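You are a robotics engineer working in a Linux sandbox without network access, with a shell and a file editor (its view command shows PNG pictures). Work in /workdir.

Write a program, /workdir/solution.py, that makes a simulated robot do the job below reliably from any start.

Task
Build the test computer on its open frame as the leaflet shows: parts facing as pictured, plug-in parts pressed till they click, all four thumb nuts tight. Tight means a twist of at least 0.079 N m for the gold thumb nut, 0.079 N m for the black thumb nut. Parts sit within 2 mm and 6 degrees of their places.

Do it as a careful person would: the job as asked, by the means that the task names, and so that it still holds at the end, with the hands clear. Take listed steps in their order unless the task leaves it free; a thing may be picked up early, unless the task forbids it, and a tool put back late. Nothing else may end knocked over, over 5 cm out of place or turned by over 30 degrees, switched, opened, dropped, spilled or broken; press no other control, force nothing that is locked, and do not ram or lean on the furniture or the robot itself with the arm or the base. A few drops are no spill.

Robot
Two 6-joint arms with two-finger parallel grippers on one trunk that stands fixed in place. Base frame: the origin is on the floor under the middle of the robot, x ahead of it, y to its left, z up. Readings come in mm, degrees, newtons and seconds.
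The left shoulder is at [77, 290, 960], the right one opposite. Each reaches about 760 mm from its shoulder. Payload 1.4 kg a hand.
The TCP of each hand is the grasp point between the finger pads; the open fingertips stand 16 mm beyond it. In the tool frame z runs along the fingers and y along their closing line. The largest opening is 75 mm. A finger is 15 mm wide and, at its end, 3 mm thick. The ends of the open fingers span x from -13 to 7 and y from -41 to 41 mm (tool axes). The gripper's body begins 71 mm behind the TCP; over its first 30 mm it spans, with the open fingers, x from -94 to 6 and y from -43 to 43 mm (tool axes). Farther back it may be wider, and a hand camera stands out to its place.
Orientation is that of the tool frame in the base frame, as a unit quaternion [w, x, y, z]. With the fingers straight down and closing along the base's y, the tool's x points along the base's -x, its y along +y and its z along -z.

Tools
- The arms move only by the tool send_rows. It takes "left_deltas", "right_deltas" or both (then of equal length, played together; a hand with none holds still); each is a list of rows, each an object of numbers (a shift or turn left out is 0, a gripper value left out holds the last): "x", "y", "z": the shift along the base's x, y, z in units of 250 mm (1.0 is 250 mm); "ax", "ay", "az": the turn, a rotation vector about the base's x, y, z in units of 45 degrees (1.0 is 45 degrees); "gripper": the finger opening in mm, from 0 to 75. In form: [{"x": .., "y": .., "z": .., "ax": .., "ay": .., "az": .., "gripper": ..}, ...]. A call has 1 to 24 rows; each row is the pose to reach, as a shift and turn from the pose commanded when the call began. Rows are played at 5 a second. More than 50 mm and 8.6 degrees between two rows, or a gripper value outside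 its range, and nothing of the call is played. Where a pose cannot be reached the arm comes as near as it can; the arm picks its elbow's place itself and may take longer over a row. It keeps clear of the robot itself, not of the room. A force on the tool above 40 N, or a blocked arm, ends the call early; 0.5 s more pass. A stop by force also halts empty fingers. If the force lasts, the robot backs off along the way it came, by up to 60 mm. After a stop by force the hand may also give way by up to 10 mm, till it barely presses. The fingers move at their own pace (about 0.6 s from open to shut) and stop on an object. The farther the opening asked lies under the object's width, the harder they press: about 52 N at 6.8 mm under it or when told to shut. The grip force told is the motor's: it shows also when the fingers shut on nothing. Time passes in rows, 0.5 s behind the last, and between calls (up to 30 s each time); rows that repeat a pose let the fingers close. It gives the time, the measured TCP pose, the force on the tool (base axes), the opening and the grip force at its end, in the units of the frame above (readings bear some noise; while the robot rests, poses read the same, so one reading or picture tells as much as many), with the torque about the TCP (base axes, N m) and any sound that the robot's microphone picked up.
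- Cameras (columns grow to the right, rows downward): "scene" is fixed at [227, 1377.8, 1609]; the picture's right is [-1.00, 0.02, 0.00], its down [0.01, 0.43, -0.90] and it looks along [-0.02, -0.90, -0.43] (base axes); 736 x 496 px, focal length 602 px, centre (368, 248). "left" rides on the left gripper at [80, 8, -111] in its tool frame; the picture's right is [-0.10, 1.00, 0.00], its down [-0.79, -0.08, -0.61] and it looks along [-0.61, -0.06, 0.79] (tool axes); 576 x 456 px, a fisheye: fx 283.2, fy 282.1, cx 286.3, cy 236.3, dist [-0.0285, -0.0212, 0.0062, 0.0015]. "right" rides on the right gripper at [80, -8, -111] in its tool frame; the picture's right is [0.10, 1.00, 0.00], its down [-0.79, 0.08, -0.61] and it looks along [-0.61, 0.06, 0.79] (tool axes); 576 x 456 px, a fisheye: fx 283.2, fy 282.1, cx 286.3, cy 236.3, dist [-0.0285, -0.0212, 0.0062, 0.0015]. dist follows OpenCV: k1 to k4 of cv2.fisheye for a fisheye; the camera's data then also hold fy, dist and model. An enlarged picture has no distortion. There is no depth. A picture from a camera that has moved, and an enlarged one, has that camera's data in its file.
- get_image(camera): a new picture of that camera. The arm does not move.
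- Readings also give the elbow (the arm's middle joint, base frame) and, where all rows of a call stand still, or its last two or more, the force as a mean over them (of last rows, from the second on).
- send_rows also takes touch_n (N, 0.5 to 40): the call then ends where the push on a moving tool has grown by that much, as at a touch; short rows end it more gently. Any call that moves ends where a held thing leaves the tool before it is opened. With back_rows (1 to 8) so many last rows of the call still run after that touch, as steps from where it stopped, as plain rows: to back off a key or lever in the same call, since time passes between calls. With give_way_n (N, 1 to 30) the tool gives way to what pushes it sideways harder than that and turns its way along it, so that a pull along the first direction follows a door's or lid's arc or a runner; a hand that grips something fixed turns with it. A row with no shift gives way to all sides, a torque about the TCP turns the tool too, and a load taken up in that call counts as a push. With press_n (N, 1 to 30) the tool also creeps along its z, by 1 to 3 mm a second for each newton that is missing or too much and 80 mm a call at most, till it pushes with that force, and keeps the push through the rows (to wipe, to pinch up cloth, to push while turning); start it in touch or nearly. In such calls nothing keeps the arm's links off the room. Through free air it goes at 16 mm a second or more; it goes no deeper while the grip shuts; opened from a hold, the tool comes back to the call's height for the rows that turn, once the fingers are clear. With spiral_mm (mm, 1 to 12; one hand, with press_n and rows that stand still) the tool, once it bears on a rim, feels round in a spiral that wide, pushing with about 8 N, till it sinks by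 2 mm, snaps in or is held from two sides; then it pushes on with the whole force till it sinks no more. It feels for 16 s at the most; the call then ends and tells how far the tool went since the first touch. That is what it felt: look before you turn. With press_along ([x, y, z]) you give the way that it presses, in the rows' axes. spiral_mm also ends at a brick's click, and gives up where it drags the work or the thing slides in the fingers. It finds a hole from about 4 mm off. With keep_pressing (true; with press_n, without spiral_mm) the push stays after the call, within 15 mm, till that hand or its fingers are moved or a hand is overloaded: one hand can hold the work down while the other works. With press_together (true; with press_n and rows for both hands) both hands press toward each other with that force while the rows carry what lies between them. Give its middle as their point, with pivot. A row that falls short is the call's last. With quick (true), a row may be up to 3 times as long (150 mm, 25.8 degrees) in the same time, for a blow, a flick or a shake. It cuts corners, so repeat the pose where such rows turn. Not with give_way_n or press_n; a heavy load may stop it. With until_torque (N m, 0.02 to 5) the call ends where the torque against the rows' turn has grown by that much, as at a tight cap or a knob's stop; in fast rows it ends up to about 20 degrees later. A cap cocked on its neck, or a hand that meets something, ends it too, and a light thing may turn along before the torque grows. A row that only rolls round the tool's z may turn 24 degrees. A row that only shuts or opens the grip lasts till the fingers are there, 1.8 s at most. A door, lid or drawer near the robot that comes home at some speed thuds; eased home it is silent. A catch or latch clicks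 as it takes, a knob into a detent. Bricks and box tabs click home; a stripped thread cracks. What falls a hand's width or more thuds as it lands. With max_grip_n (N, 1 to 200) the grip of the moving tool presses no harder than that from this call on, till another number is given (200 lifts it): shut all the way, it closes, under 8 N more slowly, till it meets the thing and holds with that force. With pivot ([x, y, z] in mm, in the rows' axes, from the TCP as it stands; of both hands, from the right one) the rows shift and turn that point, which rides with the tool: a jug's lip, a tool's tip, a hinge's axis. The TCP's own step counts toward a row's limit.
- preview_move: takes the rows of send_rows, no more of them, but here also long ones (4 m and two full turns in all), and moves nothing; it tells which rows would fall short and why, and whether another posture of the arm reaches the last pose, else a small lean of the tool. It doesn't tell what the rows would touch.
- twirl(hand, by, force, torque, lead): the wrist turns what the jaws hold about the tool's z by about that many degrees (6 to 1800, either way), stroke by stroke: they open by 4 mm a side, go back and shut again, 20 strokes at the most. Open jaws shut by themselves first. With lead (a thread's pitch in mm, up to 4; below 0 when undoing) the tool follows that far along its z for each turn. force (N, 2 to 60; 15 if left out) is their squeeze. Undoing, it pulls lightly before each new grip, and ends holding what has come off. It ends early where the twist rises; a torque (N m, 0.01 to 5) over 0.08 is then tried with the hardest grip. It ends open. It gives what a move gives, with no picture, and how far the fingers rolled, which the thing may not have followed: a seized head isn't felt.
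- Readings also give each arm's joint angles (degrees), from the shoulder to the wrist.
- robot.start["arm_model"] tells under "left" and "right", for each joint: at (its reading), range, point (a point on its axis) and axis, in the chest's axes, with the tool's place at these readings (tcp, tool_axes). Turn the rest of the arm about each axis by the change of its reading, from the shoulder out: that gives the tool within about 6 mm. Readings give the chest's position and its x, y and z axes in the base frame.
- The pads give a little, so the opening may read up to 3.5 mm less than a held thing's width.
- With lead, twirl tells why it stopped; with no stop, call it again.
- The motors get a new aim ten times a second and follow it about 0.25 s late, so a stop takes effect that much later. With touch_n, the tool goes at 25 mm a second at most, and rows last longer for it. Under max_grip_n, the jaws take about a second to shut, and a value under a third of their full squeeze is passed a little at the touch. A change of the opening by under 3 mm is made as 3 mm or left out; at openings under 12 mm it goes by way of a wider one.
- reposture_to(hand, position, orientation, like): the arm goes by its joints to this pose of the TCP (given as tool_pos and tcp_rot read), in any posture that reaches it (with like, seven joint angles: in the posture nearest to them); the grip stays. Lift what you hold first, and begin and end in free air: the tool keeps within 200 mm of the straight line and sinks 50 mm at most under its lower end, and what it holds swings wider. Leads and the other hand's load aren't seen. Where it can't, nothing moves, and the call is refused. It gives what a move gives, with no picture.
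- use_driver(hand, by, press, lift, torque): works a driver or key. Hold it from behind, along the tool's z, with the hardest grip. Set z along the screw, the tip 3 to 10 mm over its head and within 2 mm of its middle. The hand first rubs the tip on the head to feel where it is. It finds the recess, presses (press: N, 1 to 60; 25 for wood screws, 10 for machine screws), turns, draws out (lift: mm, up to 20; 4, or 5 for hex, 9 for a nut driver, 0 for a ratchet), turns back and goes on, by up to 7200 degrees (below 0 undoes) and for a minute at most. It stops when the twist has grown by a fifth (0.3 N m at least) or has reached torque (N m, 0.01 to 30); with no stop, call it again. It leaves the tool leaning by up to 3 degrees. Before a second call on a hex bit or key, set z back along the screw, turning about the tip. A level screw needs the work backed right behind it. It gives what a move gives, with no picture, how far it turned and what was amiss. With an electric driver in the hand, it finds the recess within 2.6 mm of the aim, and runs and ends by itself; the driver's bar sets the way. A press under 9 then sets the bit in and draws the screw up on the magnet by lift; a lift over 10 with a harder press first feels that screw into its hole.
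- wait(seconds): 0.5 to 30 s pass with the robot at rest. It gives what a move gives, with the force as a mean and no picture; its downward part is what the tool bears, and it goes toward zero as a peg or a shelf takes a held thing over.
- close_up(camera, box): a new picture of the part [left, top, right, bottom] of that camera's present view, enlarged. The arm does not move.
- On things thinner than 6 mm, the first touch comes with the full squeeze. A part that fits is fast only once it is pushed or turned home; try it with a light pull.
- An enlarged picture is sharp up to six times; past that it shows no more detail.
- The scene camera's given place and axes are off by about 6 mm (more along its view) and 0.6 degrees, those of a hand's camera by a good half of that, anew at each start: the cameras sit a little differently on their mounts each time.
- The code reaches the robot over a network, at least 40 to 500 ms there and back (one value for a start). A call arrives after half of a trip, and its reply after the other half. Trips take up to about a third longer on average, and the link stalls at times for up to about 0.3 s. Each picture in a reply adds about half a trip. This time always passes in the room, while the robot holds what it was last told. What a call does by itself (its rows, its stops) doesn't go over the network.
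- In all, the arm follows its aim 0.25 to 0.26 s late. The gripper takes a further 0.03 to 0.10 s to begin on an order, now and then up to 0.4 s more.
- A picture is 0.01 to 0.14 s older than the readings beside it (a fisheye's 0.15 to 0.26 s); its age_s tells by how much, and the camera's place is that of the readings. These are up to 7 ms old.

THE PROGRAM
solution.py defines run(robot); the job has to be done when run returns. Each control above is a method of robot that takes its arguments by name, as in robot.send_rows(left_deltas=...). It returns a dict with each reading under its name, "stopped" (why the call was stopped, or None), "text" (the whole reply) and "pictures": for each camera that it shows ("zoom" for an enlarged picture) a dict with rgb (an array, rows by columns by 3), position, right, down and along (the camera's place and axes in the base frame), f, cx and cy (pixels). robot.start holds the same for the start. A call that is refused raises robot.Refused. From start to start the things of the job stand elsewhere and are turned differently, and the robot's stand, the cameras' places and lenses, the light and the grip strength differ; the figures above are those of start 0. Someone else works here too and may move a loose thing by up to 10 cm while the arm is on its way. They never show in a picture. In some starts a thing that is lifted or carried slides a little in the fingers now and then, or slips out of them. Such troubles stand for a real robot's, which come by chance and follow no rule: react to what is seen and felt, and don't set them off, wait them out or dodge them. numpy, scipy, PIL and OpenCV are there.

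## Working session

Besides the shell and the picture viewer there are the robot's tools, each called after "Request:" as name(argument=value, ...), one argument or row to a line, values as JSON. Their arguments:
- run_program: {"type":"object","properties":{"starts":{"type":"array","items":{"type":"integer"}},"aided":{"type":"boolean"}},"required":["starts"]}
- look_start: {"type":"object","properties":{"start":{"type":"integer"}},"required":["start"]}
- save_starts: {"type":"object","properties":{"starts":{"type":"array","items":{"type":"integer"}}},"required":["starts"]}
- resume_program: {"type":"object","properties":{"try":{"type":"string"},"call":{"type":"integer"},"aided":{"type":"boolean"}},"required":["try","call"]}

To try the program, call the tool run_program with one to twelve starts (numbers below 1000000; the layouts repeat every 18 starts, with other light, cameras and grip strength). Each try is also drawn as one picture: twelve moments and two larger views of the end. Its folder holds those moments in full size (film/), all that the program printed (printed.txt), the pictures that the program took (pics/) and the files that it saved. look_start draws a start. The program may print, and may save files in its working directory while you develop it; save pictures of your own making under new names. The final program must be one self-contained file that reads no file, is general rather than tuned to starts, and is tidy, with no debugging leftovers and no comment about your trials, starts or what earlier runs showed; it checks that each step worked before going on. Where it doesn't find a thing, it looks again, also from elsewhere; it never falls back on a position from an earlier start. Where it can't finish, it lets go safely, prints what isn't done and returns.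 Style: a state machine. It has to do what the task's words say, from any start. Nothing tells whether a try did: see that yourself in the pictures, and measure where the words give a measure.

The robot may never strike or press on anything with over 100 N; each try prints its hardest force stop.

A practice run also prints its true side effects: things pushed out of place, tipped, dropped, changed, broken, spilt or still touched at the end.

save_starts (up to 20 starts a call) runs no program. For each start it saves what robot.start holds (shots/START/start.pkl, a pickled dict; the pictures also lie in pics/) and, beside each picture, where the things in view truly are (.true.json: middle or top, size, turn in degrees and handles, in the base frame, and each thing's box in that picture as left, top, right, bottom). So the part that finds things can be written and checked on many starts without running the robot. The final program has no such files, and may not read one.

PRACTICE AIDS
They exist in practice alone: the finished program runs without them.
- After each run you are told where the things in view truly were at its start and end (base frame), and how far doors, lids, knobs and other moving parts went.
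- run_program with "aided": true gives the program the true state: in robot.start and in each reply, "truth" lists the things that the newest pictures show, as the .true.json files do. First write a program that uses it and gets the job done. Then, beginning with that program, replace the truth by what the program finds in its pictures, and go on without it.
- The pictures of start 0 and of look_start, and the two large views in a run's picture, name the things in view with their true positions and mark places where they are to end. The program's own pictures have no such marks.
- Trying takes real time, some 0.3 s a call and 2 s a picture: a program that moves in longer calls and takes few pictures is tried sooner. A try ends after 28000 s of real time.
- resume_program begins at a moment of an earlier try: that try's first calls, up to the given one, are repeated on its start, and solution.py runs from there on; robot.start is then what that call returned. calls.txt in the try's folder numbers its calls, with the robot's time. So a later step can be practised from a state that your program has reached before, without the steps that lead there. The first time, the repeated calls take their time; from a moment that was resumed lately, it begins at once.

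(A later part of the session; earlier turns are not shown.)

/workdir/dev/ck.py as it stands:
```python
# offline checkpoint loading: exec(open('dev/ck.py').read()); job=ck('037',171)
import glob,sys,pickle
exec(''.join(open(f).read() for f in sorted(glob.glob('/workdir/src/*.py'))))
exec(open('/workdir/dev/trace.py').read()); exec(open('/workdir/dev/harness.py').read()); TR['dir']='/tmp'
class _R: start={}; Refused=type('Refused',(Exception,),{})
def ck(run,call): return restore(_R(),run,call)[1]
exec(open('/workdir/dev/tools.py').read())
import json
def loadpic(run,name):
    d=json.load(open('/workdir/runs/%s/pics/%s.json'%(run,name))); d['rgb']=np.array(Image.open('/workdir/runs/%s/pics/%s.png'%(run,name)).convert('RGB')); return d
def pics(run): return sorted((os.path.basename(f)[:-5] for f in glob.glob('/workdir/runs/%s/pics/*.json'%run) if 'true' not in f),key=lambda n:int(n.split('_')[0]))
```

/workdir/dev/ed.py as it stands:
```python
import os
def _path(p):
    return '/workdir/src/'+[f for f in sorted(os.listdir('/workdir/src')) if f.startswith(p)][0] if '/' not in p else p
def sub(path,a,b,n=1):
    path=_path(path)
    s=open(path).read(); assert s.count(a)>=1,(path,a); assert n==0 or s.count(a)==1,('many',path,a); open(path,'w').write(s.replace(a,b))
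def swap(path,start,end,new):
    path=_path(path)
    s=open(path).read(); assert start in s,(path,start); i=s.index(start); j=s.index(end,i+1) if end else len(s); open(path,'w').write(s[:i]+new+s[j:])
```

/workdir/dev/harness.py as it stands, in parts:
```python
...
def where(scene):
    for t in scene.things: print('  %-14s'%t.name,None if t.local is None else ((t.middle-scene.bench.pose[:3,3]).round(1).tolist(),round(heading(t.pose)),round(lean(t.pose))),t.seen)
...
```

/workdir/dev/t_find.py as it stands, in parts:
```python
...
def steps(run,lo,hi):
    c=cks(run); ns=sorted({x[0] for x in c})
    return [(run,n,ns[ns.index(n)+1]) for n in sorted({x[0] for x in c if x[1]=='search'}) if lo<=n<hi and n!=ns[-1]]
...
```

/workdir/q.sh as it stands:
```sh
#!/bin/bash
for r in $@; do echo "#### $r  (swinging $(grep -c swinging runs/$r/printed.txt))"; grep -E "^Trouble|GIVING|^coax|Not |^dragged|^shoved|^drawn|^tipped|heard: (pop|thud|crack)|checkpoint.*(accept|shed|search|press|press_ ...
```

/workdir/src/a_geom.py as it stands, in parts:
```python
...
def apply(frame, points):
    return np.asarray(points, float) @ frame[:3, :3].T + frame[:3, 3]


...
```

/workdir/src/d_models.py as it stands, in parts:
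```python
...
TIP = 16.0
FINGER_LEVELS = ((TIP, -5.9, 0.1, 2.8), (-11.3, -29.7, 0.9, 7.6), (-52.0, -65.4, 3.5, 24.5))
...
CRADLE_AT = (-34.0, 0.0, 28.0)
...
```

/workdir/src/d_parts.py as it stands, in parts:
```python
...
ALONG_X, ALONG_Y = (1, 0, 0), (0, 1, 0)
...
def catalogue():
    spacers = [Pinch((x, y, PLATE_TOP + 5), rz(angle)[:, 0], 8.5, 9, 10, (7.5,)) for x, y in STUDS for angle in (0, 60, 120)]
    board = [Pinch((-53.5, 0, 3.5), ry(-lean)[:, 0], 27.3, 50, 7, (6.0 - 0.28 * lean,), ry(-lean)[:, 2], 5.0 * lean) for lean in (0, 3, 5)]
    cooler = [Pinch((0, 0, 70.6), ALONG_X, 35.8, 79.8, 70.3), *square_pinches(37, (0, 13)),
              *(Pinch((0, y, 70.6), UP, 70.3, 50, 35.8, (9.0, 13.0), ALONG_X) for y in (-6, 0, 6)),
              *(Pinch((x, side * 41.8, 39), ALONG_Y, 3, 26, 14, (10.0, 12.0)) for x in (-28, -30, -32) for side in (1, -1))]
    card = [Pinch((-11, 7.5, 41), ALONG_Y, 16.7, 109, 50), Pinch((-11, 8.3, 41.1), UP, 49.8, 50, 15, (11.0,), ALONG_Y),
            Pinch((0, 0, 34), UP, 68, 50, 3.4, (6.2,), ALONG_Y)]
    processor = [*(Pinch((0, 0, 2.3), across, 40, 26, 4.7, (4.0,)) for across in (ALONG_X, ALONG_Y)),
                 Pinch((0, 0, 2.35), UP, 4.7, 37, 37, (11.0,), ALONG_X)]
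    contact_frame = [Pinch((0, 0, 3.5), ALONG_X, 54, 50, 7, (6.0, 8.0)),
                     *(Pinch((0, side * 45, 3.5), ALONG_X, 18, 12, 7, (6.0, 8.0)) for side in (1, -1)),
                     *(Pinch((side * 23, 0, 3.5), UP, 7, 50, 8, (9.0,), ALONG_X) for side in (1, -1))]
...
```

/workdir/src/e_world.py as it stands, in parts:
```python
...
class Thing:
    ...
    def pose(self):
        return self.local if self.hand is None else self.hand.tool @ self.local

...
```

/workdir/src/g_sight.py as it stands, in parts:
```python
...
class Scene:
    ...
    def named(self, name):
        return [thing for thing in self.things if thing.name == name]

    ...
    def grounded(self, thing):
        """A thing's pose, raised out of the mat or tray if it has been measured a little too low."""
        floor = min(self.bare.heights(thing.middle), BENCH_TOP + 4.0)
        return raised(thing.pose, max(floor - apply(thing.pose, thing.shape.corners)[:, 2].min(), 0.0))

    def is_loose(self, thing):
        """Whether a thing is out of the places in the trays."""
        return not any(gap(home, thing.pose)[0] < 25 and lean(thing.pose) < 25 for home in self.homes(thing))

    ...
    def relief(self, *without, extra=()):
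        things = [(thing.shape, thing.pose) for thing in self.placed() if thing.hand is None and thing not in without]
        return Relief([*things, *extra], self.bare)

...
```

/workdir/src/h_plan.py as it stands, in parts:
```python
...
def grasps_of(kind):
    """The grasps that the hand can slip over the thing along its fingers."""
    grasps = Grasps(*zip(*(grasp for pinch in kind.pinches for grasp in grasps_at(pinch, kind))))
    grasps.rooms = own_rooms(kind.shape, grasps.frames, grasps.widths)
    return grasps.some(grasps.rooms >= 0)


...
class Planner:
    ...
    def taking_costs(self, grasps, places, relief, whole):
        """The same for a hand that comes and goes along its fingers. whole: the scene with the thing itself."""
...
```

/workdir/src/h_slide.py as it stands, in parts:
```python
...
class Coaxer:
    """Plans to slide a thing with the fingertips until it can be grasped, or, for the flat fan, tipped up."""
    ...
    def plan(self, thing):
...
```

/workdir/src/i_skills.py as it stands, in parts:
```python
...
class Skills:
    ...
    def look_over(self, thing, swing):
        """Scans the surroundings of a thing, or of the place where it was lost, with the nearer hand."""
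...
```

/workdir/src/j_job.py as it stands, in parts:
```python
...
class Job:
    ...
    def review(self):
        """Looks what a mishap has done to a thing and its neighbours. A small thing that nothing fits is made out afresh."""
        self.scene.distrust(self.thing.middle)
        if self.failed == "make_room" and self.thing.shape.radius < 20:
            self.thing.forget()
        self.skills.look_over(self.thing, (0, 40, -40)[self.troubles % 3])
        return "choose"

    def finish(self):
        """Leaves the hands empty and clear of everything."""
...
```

View /tmp/a.png

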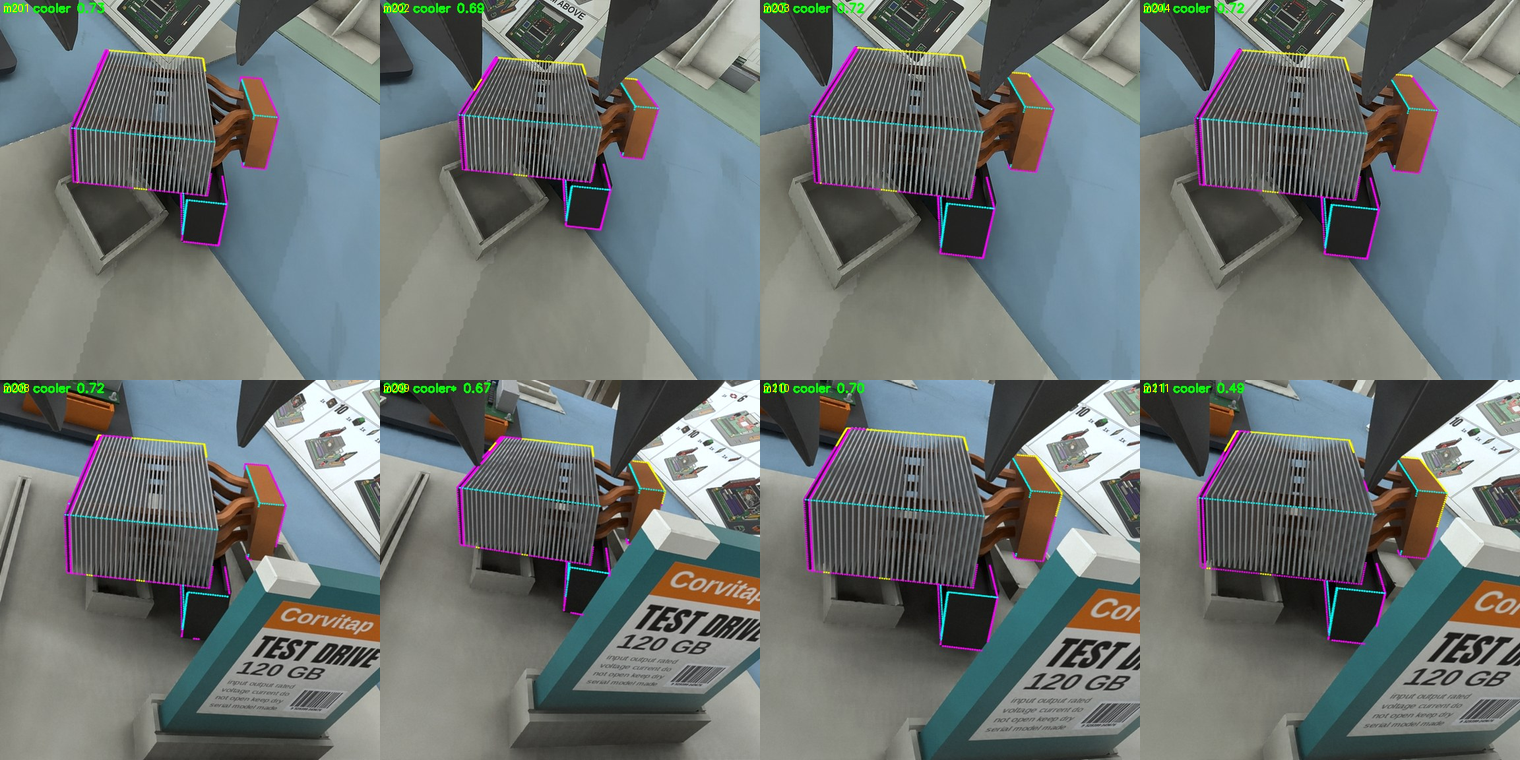

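```bash
cd /workdir && cat > /tmp/e6.py <<'EOF'
exec(open('/workdir/dev/ck.py').read())
np.set_printoptions(precision=1,suppress=True,linewidth=200)
for run,c in (('065_start42',646),('065_start43',704)):
    job=ck(run,c); t=job.scene.named('cooler')[0]; P=job.planner
    g=grasps_of(t.kind)
    start,rooms=P.taking_costs(g,job.scene.grounded(t)[None],job.scene.relief(t),job.scene.relief())
    s=start[0]+g.costs
    print(run,t.middle,t.pose[:3,:3].round(2).tolist())
    for w in np.unique(g.widths):
        k=np.where(g.widths==w)[0]; print('  width',w,len(k),'finite',np.isfinite(s[:,k]).sum(1),'min',s[:,k].min(1))
    m=job.move; print('  used',m.grasp[:3,3],m.grasp[:3,2].round(2),m.grasp[:3,0].round(2),'tip',apply(m.grasp,(0,0,TIP)))
    keep=g.costs.copy(); g.costs[g.widths>70]=np.inf
    m=P.plan(t,job.steps[0]); print('  without:',m and (m.arm.side,m.cost,m.width,m.opening,(t.pose@m.grasp)[:3,2]))
    if m is None:
        m=Coaxer(P).plan(t); print('  coax',m and (m.action,m.arm.side,m.cost,m.shift))
    g.costs[:]=keep
for run,c in (('065_start50',None),('060_start32',None),('049_start24',None)):
    L=open('/workdir/runs/%s/printed.txt'%run).read().split('\n'); k=[i for i,l in enumerate(L) if l.startswith('gripped') and l.endswith('70.3')][0]
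    print([l for l in L[k-14:k] if 'miss' in l or 'choose' in l or 'checkp' in l])
EOF
OMP_NUM_THREADS=1 python3 /tmp/e6.py; sed -n 118,200p src/f_arm.py
```

```text
065_start42 [ 604.2 -173.   771.3] [[-0.17, 0.74, -0.65], [0.28, 0.67, 0.68], [0.94, -0.07, -0.32]]
  width 3.0 14 finite [0 0] min [inf inf]
  width 35.8 398 finite [0 0] min [inf inf]
  width 37.0 107 finite [0 0] min [inf inf]
  width 70.3 42 finite [0 6] min [inf 3.2]
  used [ 21.9 -12.6  70.6] [-0.9  0.5  0. ] [-0.5 -0.9  0. ] tip [ 8.  -4.6 70.6]
  without: None
  coax ('shove', 'right', np.float64(24.81329714259499), array([ 54.2, -19.7,   0. ]))
065_start43 [575.9 -27.3 774.6] [[-0.29, 0.22, -0.93], [0.07, 0.97, 0.21], [0.95, -0.0, -0.3]]
  width 3.0 14 finite [0 0] min [inf inf]
  width 35.8 398 finite [0 0] min [inf inf]
  width 37.0 107 finite [0 0] min [inf inf]
  width 70.3 42 finite [21 12] min [2.6 2.9]
  used [ 21.9 -12.6  70.6] [-0.9  0.5  0. ] [-0.5 -0.9  0. ] tip [ 8.  -4.6 70.6]
  without: None
  coax ('shove', 'right', np.float64(27.753080659239945), array([  6.4, -36.2,   0. ]))
['== checkpoint 698 pick cooler t=1727 real=2809', 'choose cooler pick left 35.82 79.7 [ 0.51 -0.52 -0.69] [695.48  45.79 797.44]', '== checkpoint 702 pick cooler t=1745 real=2827', 'close_on miss [-4.82  2.04 -4.09]', 'close_on miss [-5.65  1.81 -4.02]', 'close_on miss [-5.94  1.92 -3.5 ]', 'close_on miss [-4.75  1.93 -3.8 ]', 'close_on miss [-6.11  1.75 -3.72]', 'close_on miss [-5.35  1.99 -3.82]', 'close_on miss [-5.06  1.14 -4.4 ]']
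['== checkpoint 700 accept memory t=1610 real=2516', 'choose cooler pick left 38.15 79.7 [ 0.28 -0.68 -0.68] [712.95  -1.21 797.23]', '== checkpoint 700 pick cooler t=1610 real=2525', 'close_on miss [-3.75 -2.4  -5.09]', 'close_on miss [-4.27  3.73 -3.22]', 'close_on miss [-4.67  2.63 -3.23]', 'close_on miss [-5.06  3.85 -2.89]', 'close_on miss [-6.43  3.66 -1.16]', 'close_on miss [-3.67  0.93 -4.15]', 'close_on miss [-4.32  3.8  -3.69]']
['choose cooler pick right 19.09 83.7 [ 0.52  0.1  -0.85] [ 633.78 -205.12  802.99]', '== checkpoint 673 pick cooler t=1604 real=2925', 'close_on miss [-7.71 -2.03 -6.86]', 'close_on miss [-9.06 -4.26 -6.06]', 'close_on miss [-9.97 -4.78 -5.2 ]', 'close_on miss [-8.42 -3.45 -5.71]', 'close_on miss [-7.73 -4.49 -6.05]', 'close_on miss [-6.88 -5.08 -5.86]', 'close_on miss [-8.76 -4.13 -4.81]']
        aims = np.array([self.aim, *aims])
        shares = np.linspace(0, 1, 9)[1:, None]
        fine = np.vstack([aims[:1], *(a + shares * (b - a) for a, b in zip(aims, aims[1:]))])
        tools = [self.chain.tool(q) for q in fine]
        steps = np.c_[[gap(a, b) for a, b in zip(tools, tools[1:])], np.abs(np.diff(fine, axis=0))]
        limits = np.r_[speed, min(7.5, speed / 3), np.maximum(speed * self.PACE, 1.5)]
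        stretched = steps[:, 4] / np.interp(fine[1:, 2], (30, 55), (1.1, 5.0))
        clock = np.cumsum(np.r_[0.0, np.maximum((steps / limits).max(1), stretched) + 1e-9])
        count = math.ceil(clock[-1]) + 2
        pace = np.minimum(np.minimum(np.arange(1, count + 1), np.arange(count, 0, -1)), 3.0)
        pace = np.full(count, 1.0) if count < 5 else pace
        while clock[-1] * pace.max() / pace.sum() > 1.0:
            pace = np.insert(pace, len(pace) // 2, pace.max())
        moments = np.cumsum(pace) / pace.sum() * clock[-1]
        rows = np.stack([np.interp(moments, clock, joint) for joint in fine.T], 1)
        return [*rows, rows[-1]]

    def commands(self, path):
        """Commands for a string of joint positions, each leading in the direction in which the joint moves."""
        aims, way, last = [], self.posture.trend, self.goal
        for q in path:
            way = np.clip(way + (q - last) / 0.1, -1, 1)
            aims.append(self.command(q, way))
            last = q
        return aims

    def follow(self, path, speed=40.0):
        rows = self.timed(self.commands(path), speed)
        self.play(rows + rows[-1:] * 2 * (speed > 20))
        self.goal = path[-1]

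    def line(self, start, end):
        """Joint positions along the straight way between two poses."""
        count = math.ceil(max(gap(start, end)) / 8) + 1
        return [self.reaching(blend(start, end, share)) for share in np.linspace(0, 1, count + 1)[1:]]

    def reaching(self, tool):
        """The joint position for a pose. Where the arm is too short, the hand leans out about its own or its load's foot."""
        def leaning(angle):
            return self.calibration.exact(turned_about(tool, foot, turn(angle * axis)))

        def spare(angle):
            q = leaning(angle)
            return min(q[2] - LEAST_BEND, JOINT_HIGH[3] - 1.0 - q[3])

        points = apply(tool, SHUT_TIPS if self.load is None else apply(self.load.local, self.load.shape.corners))
        foot, axis = points[points[:, 2] < points[:, 2].min() + 4.0].mean(0), unit(np.cross(tool[:3, 3] - self.chain.base, UP))
        return within_range(leaning(brentq(spare, 0.0, 30.0, xtol=0.02) if spare(0.0) < 0 < spare(30.0) else 0.0))

    def slide(self, tool, speed=12.0):
        self.follow(self.line(self.tool, tool), speed)

    def approach(self, tool, back):
        """Comes to a pose from a little way back, with every joint running up from a known side."""
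        start = within_range(self.calibration.exact(shifted(tool, back)))
        step = self.calibration.exact(tool) - start
        way = np.where(np.abs(step) > 0.15, np.sign(step), (1, 1, 1, 1, 1, self.chain.mirror))
        q = self.calibration.exact(tool, way)
        behind = q - way * np.maximum(np.abs(step), self.RUN_UP)
        first, second, last = self.command(behind, -way), self.command(behind, way), self.command(q, way)
        count = max(4, math.ceil(norm(back) / 6))
        rows = self.timed([first], 15.0) + [second + (last - second) * share for share in np.linspace(0, 1, count + 1)]
        self.play([*rows, last])
        self.goal = q
        if (self.tool - tool)[:3, 3] @ unit(back) < 2.5:
            self.learn_leads(q, (way > 0).astype(int))

    def learn_leads(self, q, side):
        effect = self.chain.jacobian(q) * np.repeat((1.0, 2.5), 3)[:, None]
        miss = np.clip(np.linalg.solve(effect.T @ effect + 0.8 * np.eye(6), effect.T @ effect @ (q - self.posture.q)), -1, 1)
        self.leads[side, np.arange(6)] += 0.5 * miss
        self.leads[1 - side, np.arange(6)] += 0.2 * miss
        self.leads = np.clip(self.leads, [-2.4 * self.LAG, 0 * self.LAG], [0 * self.LAG, 2.4 * self.LAG])

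    def strength(self, q, point, way=-UP):
        """The hardest push at a point in the tool frame that the soft joints can keep up."""
        give = self.yielding(q, 20.0 * way, point)
        far, wide = gap(self.chain.tool(q), self.chain.tool(q + give))
        return 20.0 * min(112.0 / far, 18.5 / wide, 9.7 / abs(give[1]))

    def push(self, tool, force, point, rows=5):
        """Aims at a pose and leans toward it with a force that acts at a point in the tool frame."""
        q = self.calibration.exact(tool)
```

```bash
cd /workdir && for r in 049_start24 060_start32 065_start50; do echo "# $r"; grep -A12 "^gripped .* 70.3" runs/$r/printed.txt | grep -v swinging | cut -c1-140 | head -9; done; cat > /tmp/e7.py <<'EOF'
exec(open('/workdir/dev/ck.py').read())
np.set_printoptions(precision=1,suppress=True,linewidth=200)
for run,c,miss in (('065_start42',646,(-6,-4,-7)),('065_start43',704,(-6.3,-5.6,-5.8)),('065_start50',702,(-5.3,1.9,-3.8)),('060_start32',700,(-4.3,3.7,-3.3))):
    job=ck(run,c); m=job.move; t=job.thing
    real=m.grasp@pose(miss)
    print(run,'z',m.grasp[:3,2].round(2),'up in cooler',t.pose[2,:3].round(2),'\n   tips',apply(real,[(x,s*39,TIP) for s in (1,-1) for x in (6.6,-5.9)]).tolist().__repr__()[:0],apply(real,[(x,s*39,TIP) for s in (1,-1) for x in (6.6,-5.9)]).ravel())
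print(CRADLE_AT,FINGER_LEVELS)
EOF
OMP_NUM_THREADS=1 python3 /tmp/e7.py
```

```text
# 049_start24
gripped 69.2 70.3
choose cooler hand_over left 16.2 51.8 [-0.12 -0.76 -0.63] [369.9  -94.7  941.04]
== checkpoint 688 hand_over cooler t=1654 real=2995
208 meas cooler        ok  q0.64 s0.70 c0.59 n368 su2.7 tw[ 0.3  1.7 -1.1  1.6  0.1 -0.4] @[367.8 -91.  940. ]
209 meas cooler        ok  q0.77 s0.78 c0.76 n338 su2.5 tw[-0.7 -3.7  0.1 -0.3  0.1 -0.7] @[366.3 -94.9 940.6]
210 meas cooler        ok  q0.71 s0.75 c0.67 n341 su0.9 tw[-0.4 -0.4 -0.1  0.   0.1 -0. ] @[366.3 -94.2 940.2]
close_on miss [-0.74  1.87  1.07]
close_on miss [ 1.07 -0.83 -0.56]
gripped 35.5 35.8
# 060_start32
gripped 69.4 70.3
choose cooler put_down left 25.05 83.7 [ 0.72 -0.54 -0.45] [640.   285.47 751.8 ]
== checkpoint 720 put_down cooler t=1677 real=2584
   #722 send_rows [] stopped in row 7 (left hand): the held thing left the tool; the commanded pose is now the measured one []
Trouble in 'put_down': the left arm was stopped: stopped in row 7 (left hand): the held thing left the tool; the commanded pose is now the m
== checkpoint 723 recover cooler t=1692 real=2600
== checkpoint 725 search cooler t=1696 real=2602
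guess cooler 1.17 [569.4  164.57 829.05]
   cand [(0.53, 73), (0.37, 118), (0.36, 107), (0.3, 56), (0.24, 48), (0.27, 46), (0.25, 110), (0.42, 82), (0.12, 22), (0.69, 89), (0.29, 54
# 065_start50
gripped 69.4 70.3
choose cooler put_down left 28.97 83.7 [ 0.71 -0.54 -0.45] [640.   255.47 751.8 ]
== checkpoint 717 put_down cooler t=1787 real=2869
191 meas cooler        ok  q0.68 s0.77 c0.60 n396 su2.0 tw[ 1.7  0.4  0.2 -0.1 -1.2 -0.6] @[642.5 252.6 777. ]
choose cooler pick left 12.0 49.2 [ 0.5   0.55 -0.67] [637.82 254.52 751.8 ]
== checkpoint 724 pick cooler t=1808 real=2890
192 meas cooler        ok  q0.65 s0.64 c0.65 n436 su1.5 tw[ 0.1  1.7 -1.5 -0.8  0.3  0.7] @[637.2 255.7 749.7]
193 meas cooler        ok  q0.57 s0.56 c0.57 n377 su2.3 tw[ 1.4  0.8 -0.4 -0.  -0.1  0.1] @[638.9 255.7 750.2]
close_on miss [-2.88  0.32 -3.14]
065_start42 z [-0.9  0.5  0. ] up in cooler [ 0.9 -0.1 -0.3] 
   tips  [ 13.8  -8.7 105.6  20.1   2.2 105.6  13.8  -8.7  27.6  20.1   2.2  27.6]
065_start43 z [-0.9  0.5  0. ] up in cooler [ 0.9 -0.  -0.3] 
   tips  [ 12.9  -7.8 104.   19.2   3.  104.   12.9  -7.8  26.   19.2   3.   26. ]
065_start50 z [-0.7 -0.7  0. ] up in cooler [ 1.   0.  -0.3] 
   tips  [ 15.1  11.   29.7  24.    2.1  29.7  15.1  11.  107.7  24.    2.1 107.7]
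060_start32 z [-0.7 -0.7  0. ] up in cooler [ 1.  -0.  -0.3] 
   tips  [ 14.1  11.3  27.9  22.9   2.5  27.9  14.1  11.3 105.9  22.9   2.5 105.9]
(-34.0, 0.0, 28.0) ((16.0, -5.9, 0.1, 2.8), (-11.3, -29.7, 0.9, 7.6), (-52.0, -65.4, 3.5, 24.5))
```

```bash
cd /workdir && cat > /tmp/ed1.py <<'EOF'
exec(open('/workdir/dev/ed.py').read())
sub('d_parts','UP, 70.3, 50, 35.8, (9.0, 13.0), ALONG_X) for y in (-6, 0, 6))','UP, 70.3, 50, 35.8, (5.7,), ALONG_X, 2.0) for y in (-6, 0, 6))')
sub('j_job','''        self.skills.look_over(self.thing, (0, 40, -40)[self.troubles % 3])
        return "choose"
''','''        self.skills.look_over(self.thing, (0, 40, -40)[self.troubles % 3])
        stubborn = self.failed == "pick" and self.troubles % 3 == 0 and self.thing.local is not None
        return "coax" if stubborn and self.scene.is_loose(self.thing) else "choose"
''')
EOF
python3 /tmp/ed1.py
cat > /tmp/e6.py <<'EOF'
exec(open('/workdir/dev/ck.py').read())
np.set_printoptions(precision=1,suppress=True,linewidth=200)
for run,c in (('065_start42',646),('065_start43',704),('065_start50',702)):
    job=ck(run,c); t=job.scene.named('cooler')[0]; P=job.planner
    m=P.plan(t,job.steps[0]); print(run,m and (m.arm.side,round(m.cost,1),m.width,m.opening,m.grasp[:3,2].round(2),m.grasp[:3,0].round(2),apply(m.grasp,[(6.6,0,TIP),(-5.9,0,TIP)]).ravel()))
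EOF
OMP_NUM_THREADS=1 python3 /tmp/e6.py; ./q.sh 065_start44 065_start56 | cut -c1-200 | uniq
```

```text
065_start42 ('right', np.float64(26.6), np.float64(70.3), np.float64(83.7), array([-0.9,  0.5,  0. ]), array([-0.5, -0.9,  0. ]), array([ 12. , -14.6,  70.6,  18.3,  -3.8,  70.6]))
065_start43 ('right', np.float64(23.6), np.float64(70.3), np.float64(83.7), array([-1. ,  0.3,  0. ]), array([-0.3, -1. ,  0. ]), array([ 12.1, -10.1,  70.6,  15.4,   2. ,  70.6]))
065_start50 ('left', np.float64(40.8), np.float64(70.3), np.float64(83.7), array([-0.7, -0.7,  0. ]), array([-0.7,  0.7,  0. ]), array([12. , 15.3, 70.6, 20.8,  6.5, 70.6]))
#### 065_start44  (swinging 29)
(5 searches) 
  drawn [-62.79 -16.82   0.  ] [-71.77 -17.81   2.12] (73.65642406317193, 1.8335748907846172) [ 8.8  2.5 -2.7] 8.1
  drawn [-43.3  25.    0. ] [-49.    23.76   0.87] (54.14902916870371, 2.002403840324786) [ 7.8 -6.3 -6.6] 8.1
200 accept mainboard t=367; 250 accept gold nut t=510; 
  coax gold nut drag left -31.53 0.0 [-33.47  -3.02   0.  ] [709.99 115.   740.02]
  dragged [-33.47  -3.02   0.  ] [-31.82  -0.53  -1.03] [1.7 0.7 3.3]
  coax gold nut drag left -31.11 0.0 [-24.14 -11.96   0.  ] [689.84 104.95 739.62]
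  dragged [-24.14 -11.96   0.  ] [-20.6  -10.15  -1.08] [1.6 1.  4.8]
  Trouble in 'deliver': the gold nut does not catch its thread
467 accept gold nut t=1113; 500 accept processor t=1184; 530 accept contact frame t=1248; 
  Trouble in 'pick': the fingers do not get round the heat sink
602 press heat sink t=1420; 619 accept heat sink t=1457; 
  Trouble in 'pick': the fingers do not get round the black nut
  !!!! GIVING UP black nut
  Trouble in 'pick': the fingers do not get round the black nut
  Trouble in 'deliver': the right arm was stopped: out of reach
  !!!! GIVING UP black nut
1103 accept power module t=2477; 1138 press memory t=2553; 1155 accept memory t=2589; 1188 press memory t=2663; 1204 accept memory t=2700; 1246 press cooler t=2816; 1265 accept cooler t=2853; 1289 pre
  END calls 1431 t 3238.9 real 4345 cpu 330

#### 065_start56  (swinging 19)
(14 searches) 
  drawn [-45.96 -45.96   0.  ] [-46.49 -50.1    2.27] (68.27407506527187, 1.9671815132612427) [ 6.2  6.1 -5.6] 8.2
  drawn [-62.79  16.82   0.  ] [-69.67  11.03   0.19] (70.32803298352181, 1.7317810302287473) [ 8.  -4.2 -4.9] 8.3
  drawn [-50.   0.   0.] [-57.83  -5.63   0.73] (57.733627213397256, 2.5206982367701) [ 9.4 -3.1 -5.9] 8.3
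  drawn [ 0. 25.  0.] [ 6.38 33.41  0.18] (33.5933457981235, 3.089622478808257) [ 3.3 -8.6 -6.2] 8.2
304 accept mainboard t=663; 356 accept gold nut t=831; 409 accept gold nut t=999; 441 accept processor t=1084; 462 accept contact frame t=1135; 495 accept heat sink t=1211; 558 accept black nut t=1405
  Trouble in 'search': no black nut is to be seen
(1 searches) 
  Trouble in 'search': no black nut is to be seen
(1 searches) 
  Trouble in 'search': no black nut is to be seen
(1 searches) 
  Trouble in 'search': no black nut is to be seen
(1 searches) 
  Trouble in 'search': no black nut is to be seen
(1 searches) 
  Trouble in 'search': no black nut is to be seen
(1 searches) 
  Trouble in 'search': no black nut is to be seen
(1 searches) 
  Trouble in 'search': no black nut is to be seen
  !!!! GIVING UP black nut
798 accept power module t=1928; 832 accept memory t=2011; 868 accept memory t=2093; 957 accept cooler t=2358; 997 press fan t=2483; 1013 accept fan t=2523; 1081 accept button t=2699; 1111 accept drive
  Trouble in 'pick': the right arm was stopped: stopped in row 11 (right hand): the held thing left the tool
(1 searches) 1161 press card t=2915; 1181 accept card t=2968; 
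  END calls 1182 t 2973.8 real 4376 cpu 349
```

```bash
cd /workdir; wc -l src/*.py; ./q.sh 065_start44 | cut -c1-200 | uniq | tail -120
```

```text
   149 src/a_geom.py
    85 src/b_kin.py
   544 src/c_vision.py
   218 src/d_models.py
   115 src/d_parts.py
   182 src/e_world.py
   260 src/f_arm.py
   464 src/g_sight.py
   553 src/h_plan.py
   261 src/h_slide.py
   788 src/i_skills.py
   289 src/j_job.py
  3908 total
#### 065_start44  (swinging 29)
(5 searches) 
  drawn [-62.79 -16.82   0.  ] [-71.77 -17.81   2.12] (73.65642406317193, 1.8335748907846172) [ 8.8  2.5 -2.7] 8.1
  drawn [-43.3  25.    0. ] [-49.    23.76   0.87] (54.14902916870371, 2.002403840324786) [ 7.8 -6.3 -6.6] 8.1
200 accept mainboard t=367; 250 accept gold nut t=510; 
  coax gold nut drag left -31.53 0.0 [-33.47  -3.02   0.  ] [709.99 115.   740.02]
  dragged [-33.47  -3.02   0.  ] [-31.82  -0.53  -1.03] [1.7 0.7 3.3]
  coax gold nut drag left -31.11 0.0 [-24.14 -11.96   0.  ] [689.84 104.95 739.62]
  dragged [-24.14 -11.96   0.  ] [-20.6  -10.15  -1.08] [1.6 1.  4.8]
  Trouble in 'deliver': the gold nut does not catch its thread
467 accept gold nut t=1113; 500 accept processor t=1184; 530 accept contact frame t=1248; 
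  Trouble in 'pick': the fingers do not get round the heat sink
602 press heat sink t=1420; 619 accept heat sink t=1457; 
  Trouble in 'pick': the fingers do not get round the black nut
  !!!! GIVING UP black nut
  Trouble in 'pick': the fingers do not get round the black nut
  Trouble in 'deliver': the right arm was stopped: out of reach
  !!!! GIVING UP black nut
1103 accept power module t=2477; 1138 press memory t=2553; 1155 accept memory t=2589; 1188 press memory t=2663; 1204 accept memory t=2700; 1246 press cooler t=2816; 1265 accept cooler t=2853; 1289 pre
  END calls 1431 t 3238.9 real 4345 cpu 330
```

```bash
cd /workdir; cat src/j_job.py
```

```text
# ------------------------------------------------------------------- the job

class Job:
    """The build as a state machine. Each state is a method that gives the name of the next one."""

    PATIENCE, PRESSES = 12, 6

    def __init__(self, robot):
        self.robot, self.scene = robot, Scene(robot)
        self.skills = Skills(self.scene)
        self.planner, self.arms = self.skills.planner, self.scene.arms
        self.steps = seats(self.scene.computer)
        self.goal = self.thing = self.move = self.hand = self.berth = self.failed = None
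        self.pulls, self.lookouts, self.coaxings, self.examinations, self.start_afresh = 8, -1, 0, 0, False
        self.state, self.troubles, self.searches = "survey", 0, 0
        self.shunned, self.set_aside, self.pressed_again = [], [], []

    def advance(self):
        try:
            self.state = getattr(self, self.state)()
        except Exception as trouble:
            print(f"Trouble in '{self.state}': {trouble}")
            trace("why", trouble, (Trouble, self.robot.Refused))
            self.troubles, self.failed = self.troubles + 1, self.state
            self.state = "recover" if self.troubles < self.PATIENCE else "finish"

    def survey(self):
        for arm in self.arms:
            self.skills.park(arm)
        for arm, outlook in itertools.product(self.arms, OUTLOOKS):
            self.skills.look_from(arm, outlook, first=True)
        return "choose"

    def choose(self):
        """Takes up the next step of the leaflet, once the frame stands within easy reach."""
        if self.loosened():
            return "press_again"
        if not self.steps:
            return "finish"
        self.goal = self.steps[0]
        if self.scene.computer.local is None or (self.searches < 3 and self.strays()):
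            return "search"
        if self.lookouts < 2 * len(NOOKS) - 1 and len(self.scene.placed()) < len(self.scene.things):
            return "search"
        if any(arm.load and (self.start_afresh or not self.pulls and arm.load.name != self.goal.name) for arm in self.arms):
            self.goal = Aside(None)
            return self.decide([])
        self.start_afresh = False
        if self.pulls:
            return "arrange"
        things = [thing for thing in self.scene.named(self.goal.name) if thing.local is not None]
        for thing in things:
            if thing.hand is None and not (thing.certain or lies_flat(thing) or self.examinations > 6):
                self.thing = thing
                return "examine"
            if thing.hand is None and gap(thing.pose, self.skills.place(self.goal))[0] < 9 + self.goal.rim * self.goal.plugged:
                self.thing = thing
                if self.goal.screwed or self.goal.fast:
                    return "accept" if self.goal.fast else "tighten"
                self.goal.align(thing)
                across, heights = self.skills.miss(thing, self.goal)
                if self.goal.plugged and self.goal.holds(norm(across), *heights) and self.goal.presses < self.PRESSES:
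                    return "press"
        return self.decide(things) if things else "search"

    def unclicked(self):
        """How many of the fitted plug-in parts have not clicked, or have popped out again."""
        return sum(seat.plugged for seat in self.scene.fitted) - self.scene.ear.clicks

    def loosened(self):
        """Whether a fitted part has popped out and the hands are free to see to it."""
        free = self.scene.computer.local is not None and not any(arm.load for arm in self.arms)
        return free and self.scene.ear.popped is not None and self.unclicked() > 0 and len(self.pressed_again) < 10

    def strays(self):
        """The things that have gone missing since they were seen."""
        return [thing for thing in self.scene.things if thing.local is None and thing.last is not None]

    def decide(self, things):
        """Plans for the one of some things that is easiest to bring to the goal."""
        held = [arm.load for arm in self.arms if arm.load is not None]
        moves = [(self.planner.plan(thing, self.goal, self.shunned), thing) for thing in held or things]
        self.move, self.thing = min(moves, key=lambda entry: entry[0].cost if entry[0] else np.inf)
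        trace("choose", self.thing.name, *((self.move.action, self.move.arm.side, self.move.cost, self.move.opening, (self.move.place @ self.move.grasp)[:3, 2], self.move.place[:3, 3]) if self.move else ()))
        return self.move.action if self.move else "shed" if held else "coax"

    def arrange(self):
        """Clears the way for the frame and plans the next pull at it."""
        computer = self.scene.computer
        self.berth = self.planner.berth() if self.berth is None else self.berth
        lane = self.planner.lane(self.berth, 22.0)
        things = [thing for thing in self.scene.placed() if thing is not computer and self.scene.is_loose(thing)
                  and lane.distance(apply(thing.pose, thing.shape.corners)).min() <= (-22.0 if thing.shape.radius > 40 else 0.0)]
        if self.planner.remoteness(computer.pose, self.berth) > (25.0 if self.berth[0, 3] < 460 else 12.0) or any(arm.load for arm in self.arms):
            if things and self.troubles < 3 or any(arm.load for arm in self.arms):
                self.goal = Aside(Relief([(lane, pose()), *self.planner.reserved()]))
                return self.decide(things)
            self.move = self.planner.pull(self.berth)
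            trace("pull", gap(computer.pose, self.berth), *((self.move.arm.side, self.move.shift, self.move.grasp[:3, 3]) if self.move else ()))
            if self.move is not None:
                self.pulls -= 1
                return "draw"
        self.pulls = 0
        return "choose"

    def draw(self):
        self.skills.draw(self.move)
        return "choose"

    def search(self):
        """Looks round for what is missing: first where a thing was last, then from another place each time."""
        self.searches += 1
        if self.searches > 44:
            raise Trouble(f"no {self.goal.name} is to be seen")
        if self.strays() and self.searches % 12 in (1, 2):
            self.skills.look_over(self.strays()[0], (0, 50, -50)[self.searches % 3])
        else:
            self.lookouts += 1
            rounds, k = divmod(self.lookouts // 2, len(NOOKS + OUTLOOKS))
            (x, y, z), yaw, pitch = (NOOKS + OUTLOOKS)[k]
            self.skills.look_from(self.arms[self.lookouts % 2], ((x, y - 25 * (rounds % 3), z), yaw + 15 * (rounds % 3), pitch))
        return "choose"

    def examine(self):
        """Finds out which way round the fan stands."""
        self.examinations += 1
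        self.skills.examine(self.thing, (30, 0, -30)[self.examinations % 3])
        return "choose"

    def coax(self):
        """Plans for a thing that no grasp fits."""
        self.coaxings += 1
        self.move = Coaxer(self.planner).plan(self.thing) if self.thing.hand is None and self.coaxings < 40 else None
        if self.move is None:
            return "make_room"
        trace("coax", self.thing.name, self.move.action, self.move.arm.side, self.move.cost, self.move.opening, self.move.shift, self.move.place[:3, 3])
        return self.move.action

    def make_room(self):
        """Sets aside the nearest part that hems a thing in."""
        def apart(other):
            return other.shape.distance(apply(inverse(other.pose) @ self.thing.pose, self.thing.shape.corners)).min()

        others = [other for other in self.scene.placed() if other not in (self.thing, self.scene.computer, *self.set_aside)]
        for other in sorted(others, key=apart) if self.thing.hand is None else ():
            self.move = self.planner.plan(other, Aside(None), self.shunned) if apart(other) < 45 else None
            if self.move is not None:
                self.thing = other
                self.set_aside.append(other)
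                return "pick"
        raise Trouble(f"the {self.thing.name} cannot be got hold of")

    def drag(self):
        self.skills.drag(self.move, self.thing)
        return "choose"

    def shove(self):
        self.skills.shove(self.move, self.thing)
        return "choose"

    def tip_up(self):
        self.skills.tip_up(self.move, self.thing)
        return "choose"

    def pick(self):
        self.skills.pick(self.move, self.thing)
        return "choose"

    def put_down(self):
        self.skills.put_down(self.move)
        return "choose"

    def shed(self):
        self.skills.shed(next(arm for arm in self.arms if arm.load))
        return "choose"

    def hand_over(self):
        self.skills.hand_over(self.move, self.thing)
        return "choose"

    def deliver(self):
        if isinstance(self.goal, Aside):
            return "put_down"
        self.goal.local, self.hand = inverse(self.scene.computer.pose) @ self.move.place, self.move.arm
        if self.goal.screwed:
            self.skills.fasten(self.move, self.goal)
            return "tighten"
        self.goal.presses = 0
        self.skills.fit(self.move, self.goal)
        return "check"

    def tighten(self):
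        self.hand = self.skills.tighten(self.thing, self.goal)
        return "check"

    def check(self):
        """A part is done when it is seen in its place and, if it is to, has clicked or got tight."""
        seat = self.goal
        across, low, high = self.skills.inspect(self.hand, self.thing, seat)
        if seat.plugged and not seat.fast and seat.holds(across, low, high) and seat.presses < self.PRESSES:
            weak = seat.forces and seat.hardest < max(seat.forces)
            if seat.name == "fan" and seat.presses == 2:
                self.thing.certain = False
                return "choose"
            return "refit" if weak and low > 4.0 and not seat.presses else "press"
        if not seat.fast and (across > 2.0 or high > min(2.0, 0.52 * seat.rim) or low + high > seat.rim):
            if across == np.inf:
                self.thing.forget()
            raise Trouble(f"the {self.thing.name} does not sit right")
        return "accept"

    def accept(self):
        self.skills.join(self.thing, self.steps.pop(0))
        self.troubles, self.searches, self.coaxings, self.shunned, self.set_aside = 0, 0, 0, [], []
        return "choose"

    def refit(self):
        self.goal.presses += 1
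        self.move = self.planner.plan(self.thing, self.goal)
        if self.move is not None:
            self.hand = self.move.arm
            self.skills.refit(self.move, self.thing, self.goal)
        return "check" if self.thing.local is not None else "choose"

    def press(self):
        if self.loosened():
            return "press_again"
        try:
            self.hand = self.skills.press(self.thing, self.goal)
        finally:
            self.goal.presses += 1
        return "check"

    def press_again(self):
        """Presses the fitted part that is most likely the one that has popped out."""
        def unlikeliness(seat):
            top = apply(self.skills.place(seat), self.scene.fitted[seat].kind.crown)
            return norm(top - self.scene.ear.popped) + 60.0 * self.pressed_again.count(seat)

        seat = min((seat for seat in self.scene.fitted if seat.plugged), key=unlikeliness)
        seat.presses = min(self.pressed_again.count(seat), 2)
        self.pressed_again.append(seat)
        self.skills.press_again(seat)
        if self.unclicked() <= 0:
            self.pressed_again = []
        return "choose"

    def recover(self):
        """Gets the hands clear and has the next try go another way."""
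        if self.move is not None and self.failed in ("pick", "hand_over", "draw"):
            self.shunned.append((self.move.arm, self.move.grasp))
        for arm in self.arms:
            self.skills.get_clear(arm)
        self.start_afresh = self.troubles % 2 == 0
        if any(arm.load and not self.scene.look_at(arm, arm.load, SLIDING, SLIPPED, 0.33 + 0.12 * self.start_afresh) for arm in self.arms):
            return "shed"
        lying = self.thing is not None and self.thing.local is not None and self.thing.hand is None
        return "review" if lying and self.failed in ("pick", "drag", "shove", "tip_up", "make_room") else "choose"

    def review(self):
        """Looks what a mishap has done to a thing and its neighbours. A small thing that nothing fits is made out afresh."""
        self.scene.distrust(self.thing.middle)
        if self.failed == "make_room" and self.thing.shape.radius < 20:
            self.thing.forget()
        self.skills.look_over(self.thing, (0, 40, -40)[self.troubles % 3])
        stubborn = self.failed == "pick" and self.troubles % 3 == 0 and self.thing.local is not None
        return "coax" if stubborn and self.scene.is_loose(self.thing) else "choose"

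    def finish(self):
        """Leaves the hands empty and clear of everything."""
        for arm in sorted(self.arms, key=lambda arm: arm.load is None):
                if self.steps:
                    self.skills.get_clear(arm)
                if arm.load is not None:
                    self.skills.lay_down(arm)
                self.skills.park(arm)
        for step in self.steps:
            print(f"Not done: the {step.name}")
        if self.unclicked() > 0:
            print(f"Not done: {self.unclicked()} of the plug-in parts sit in their sockets but were not heard to click home")


def run(robot):
    job = Job(robot)
    while job.state is not None:
        job.advance()
```

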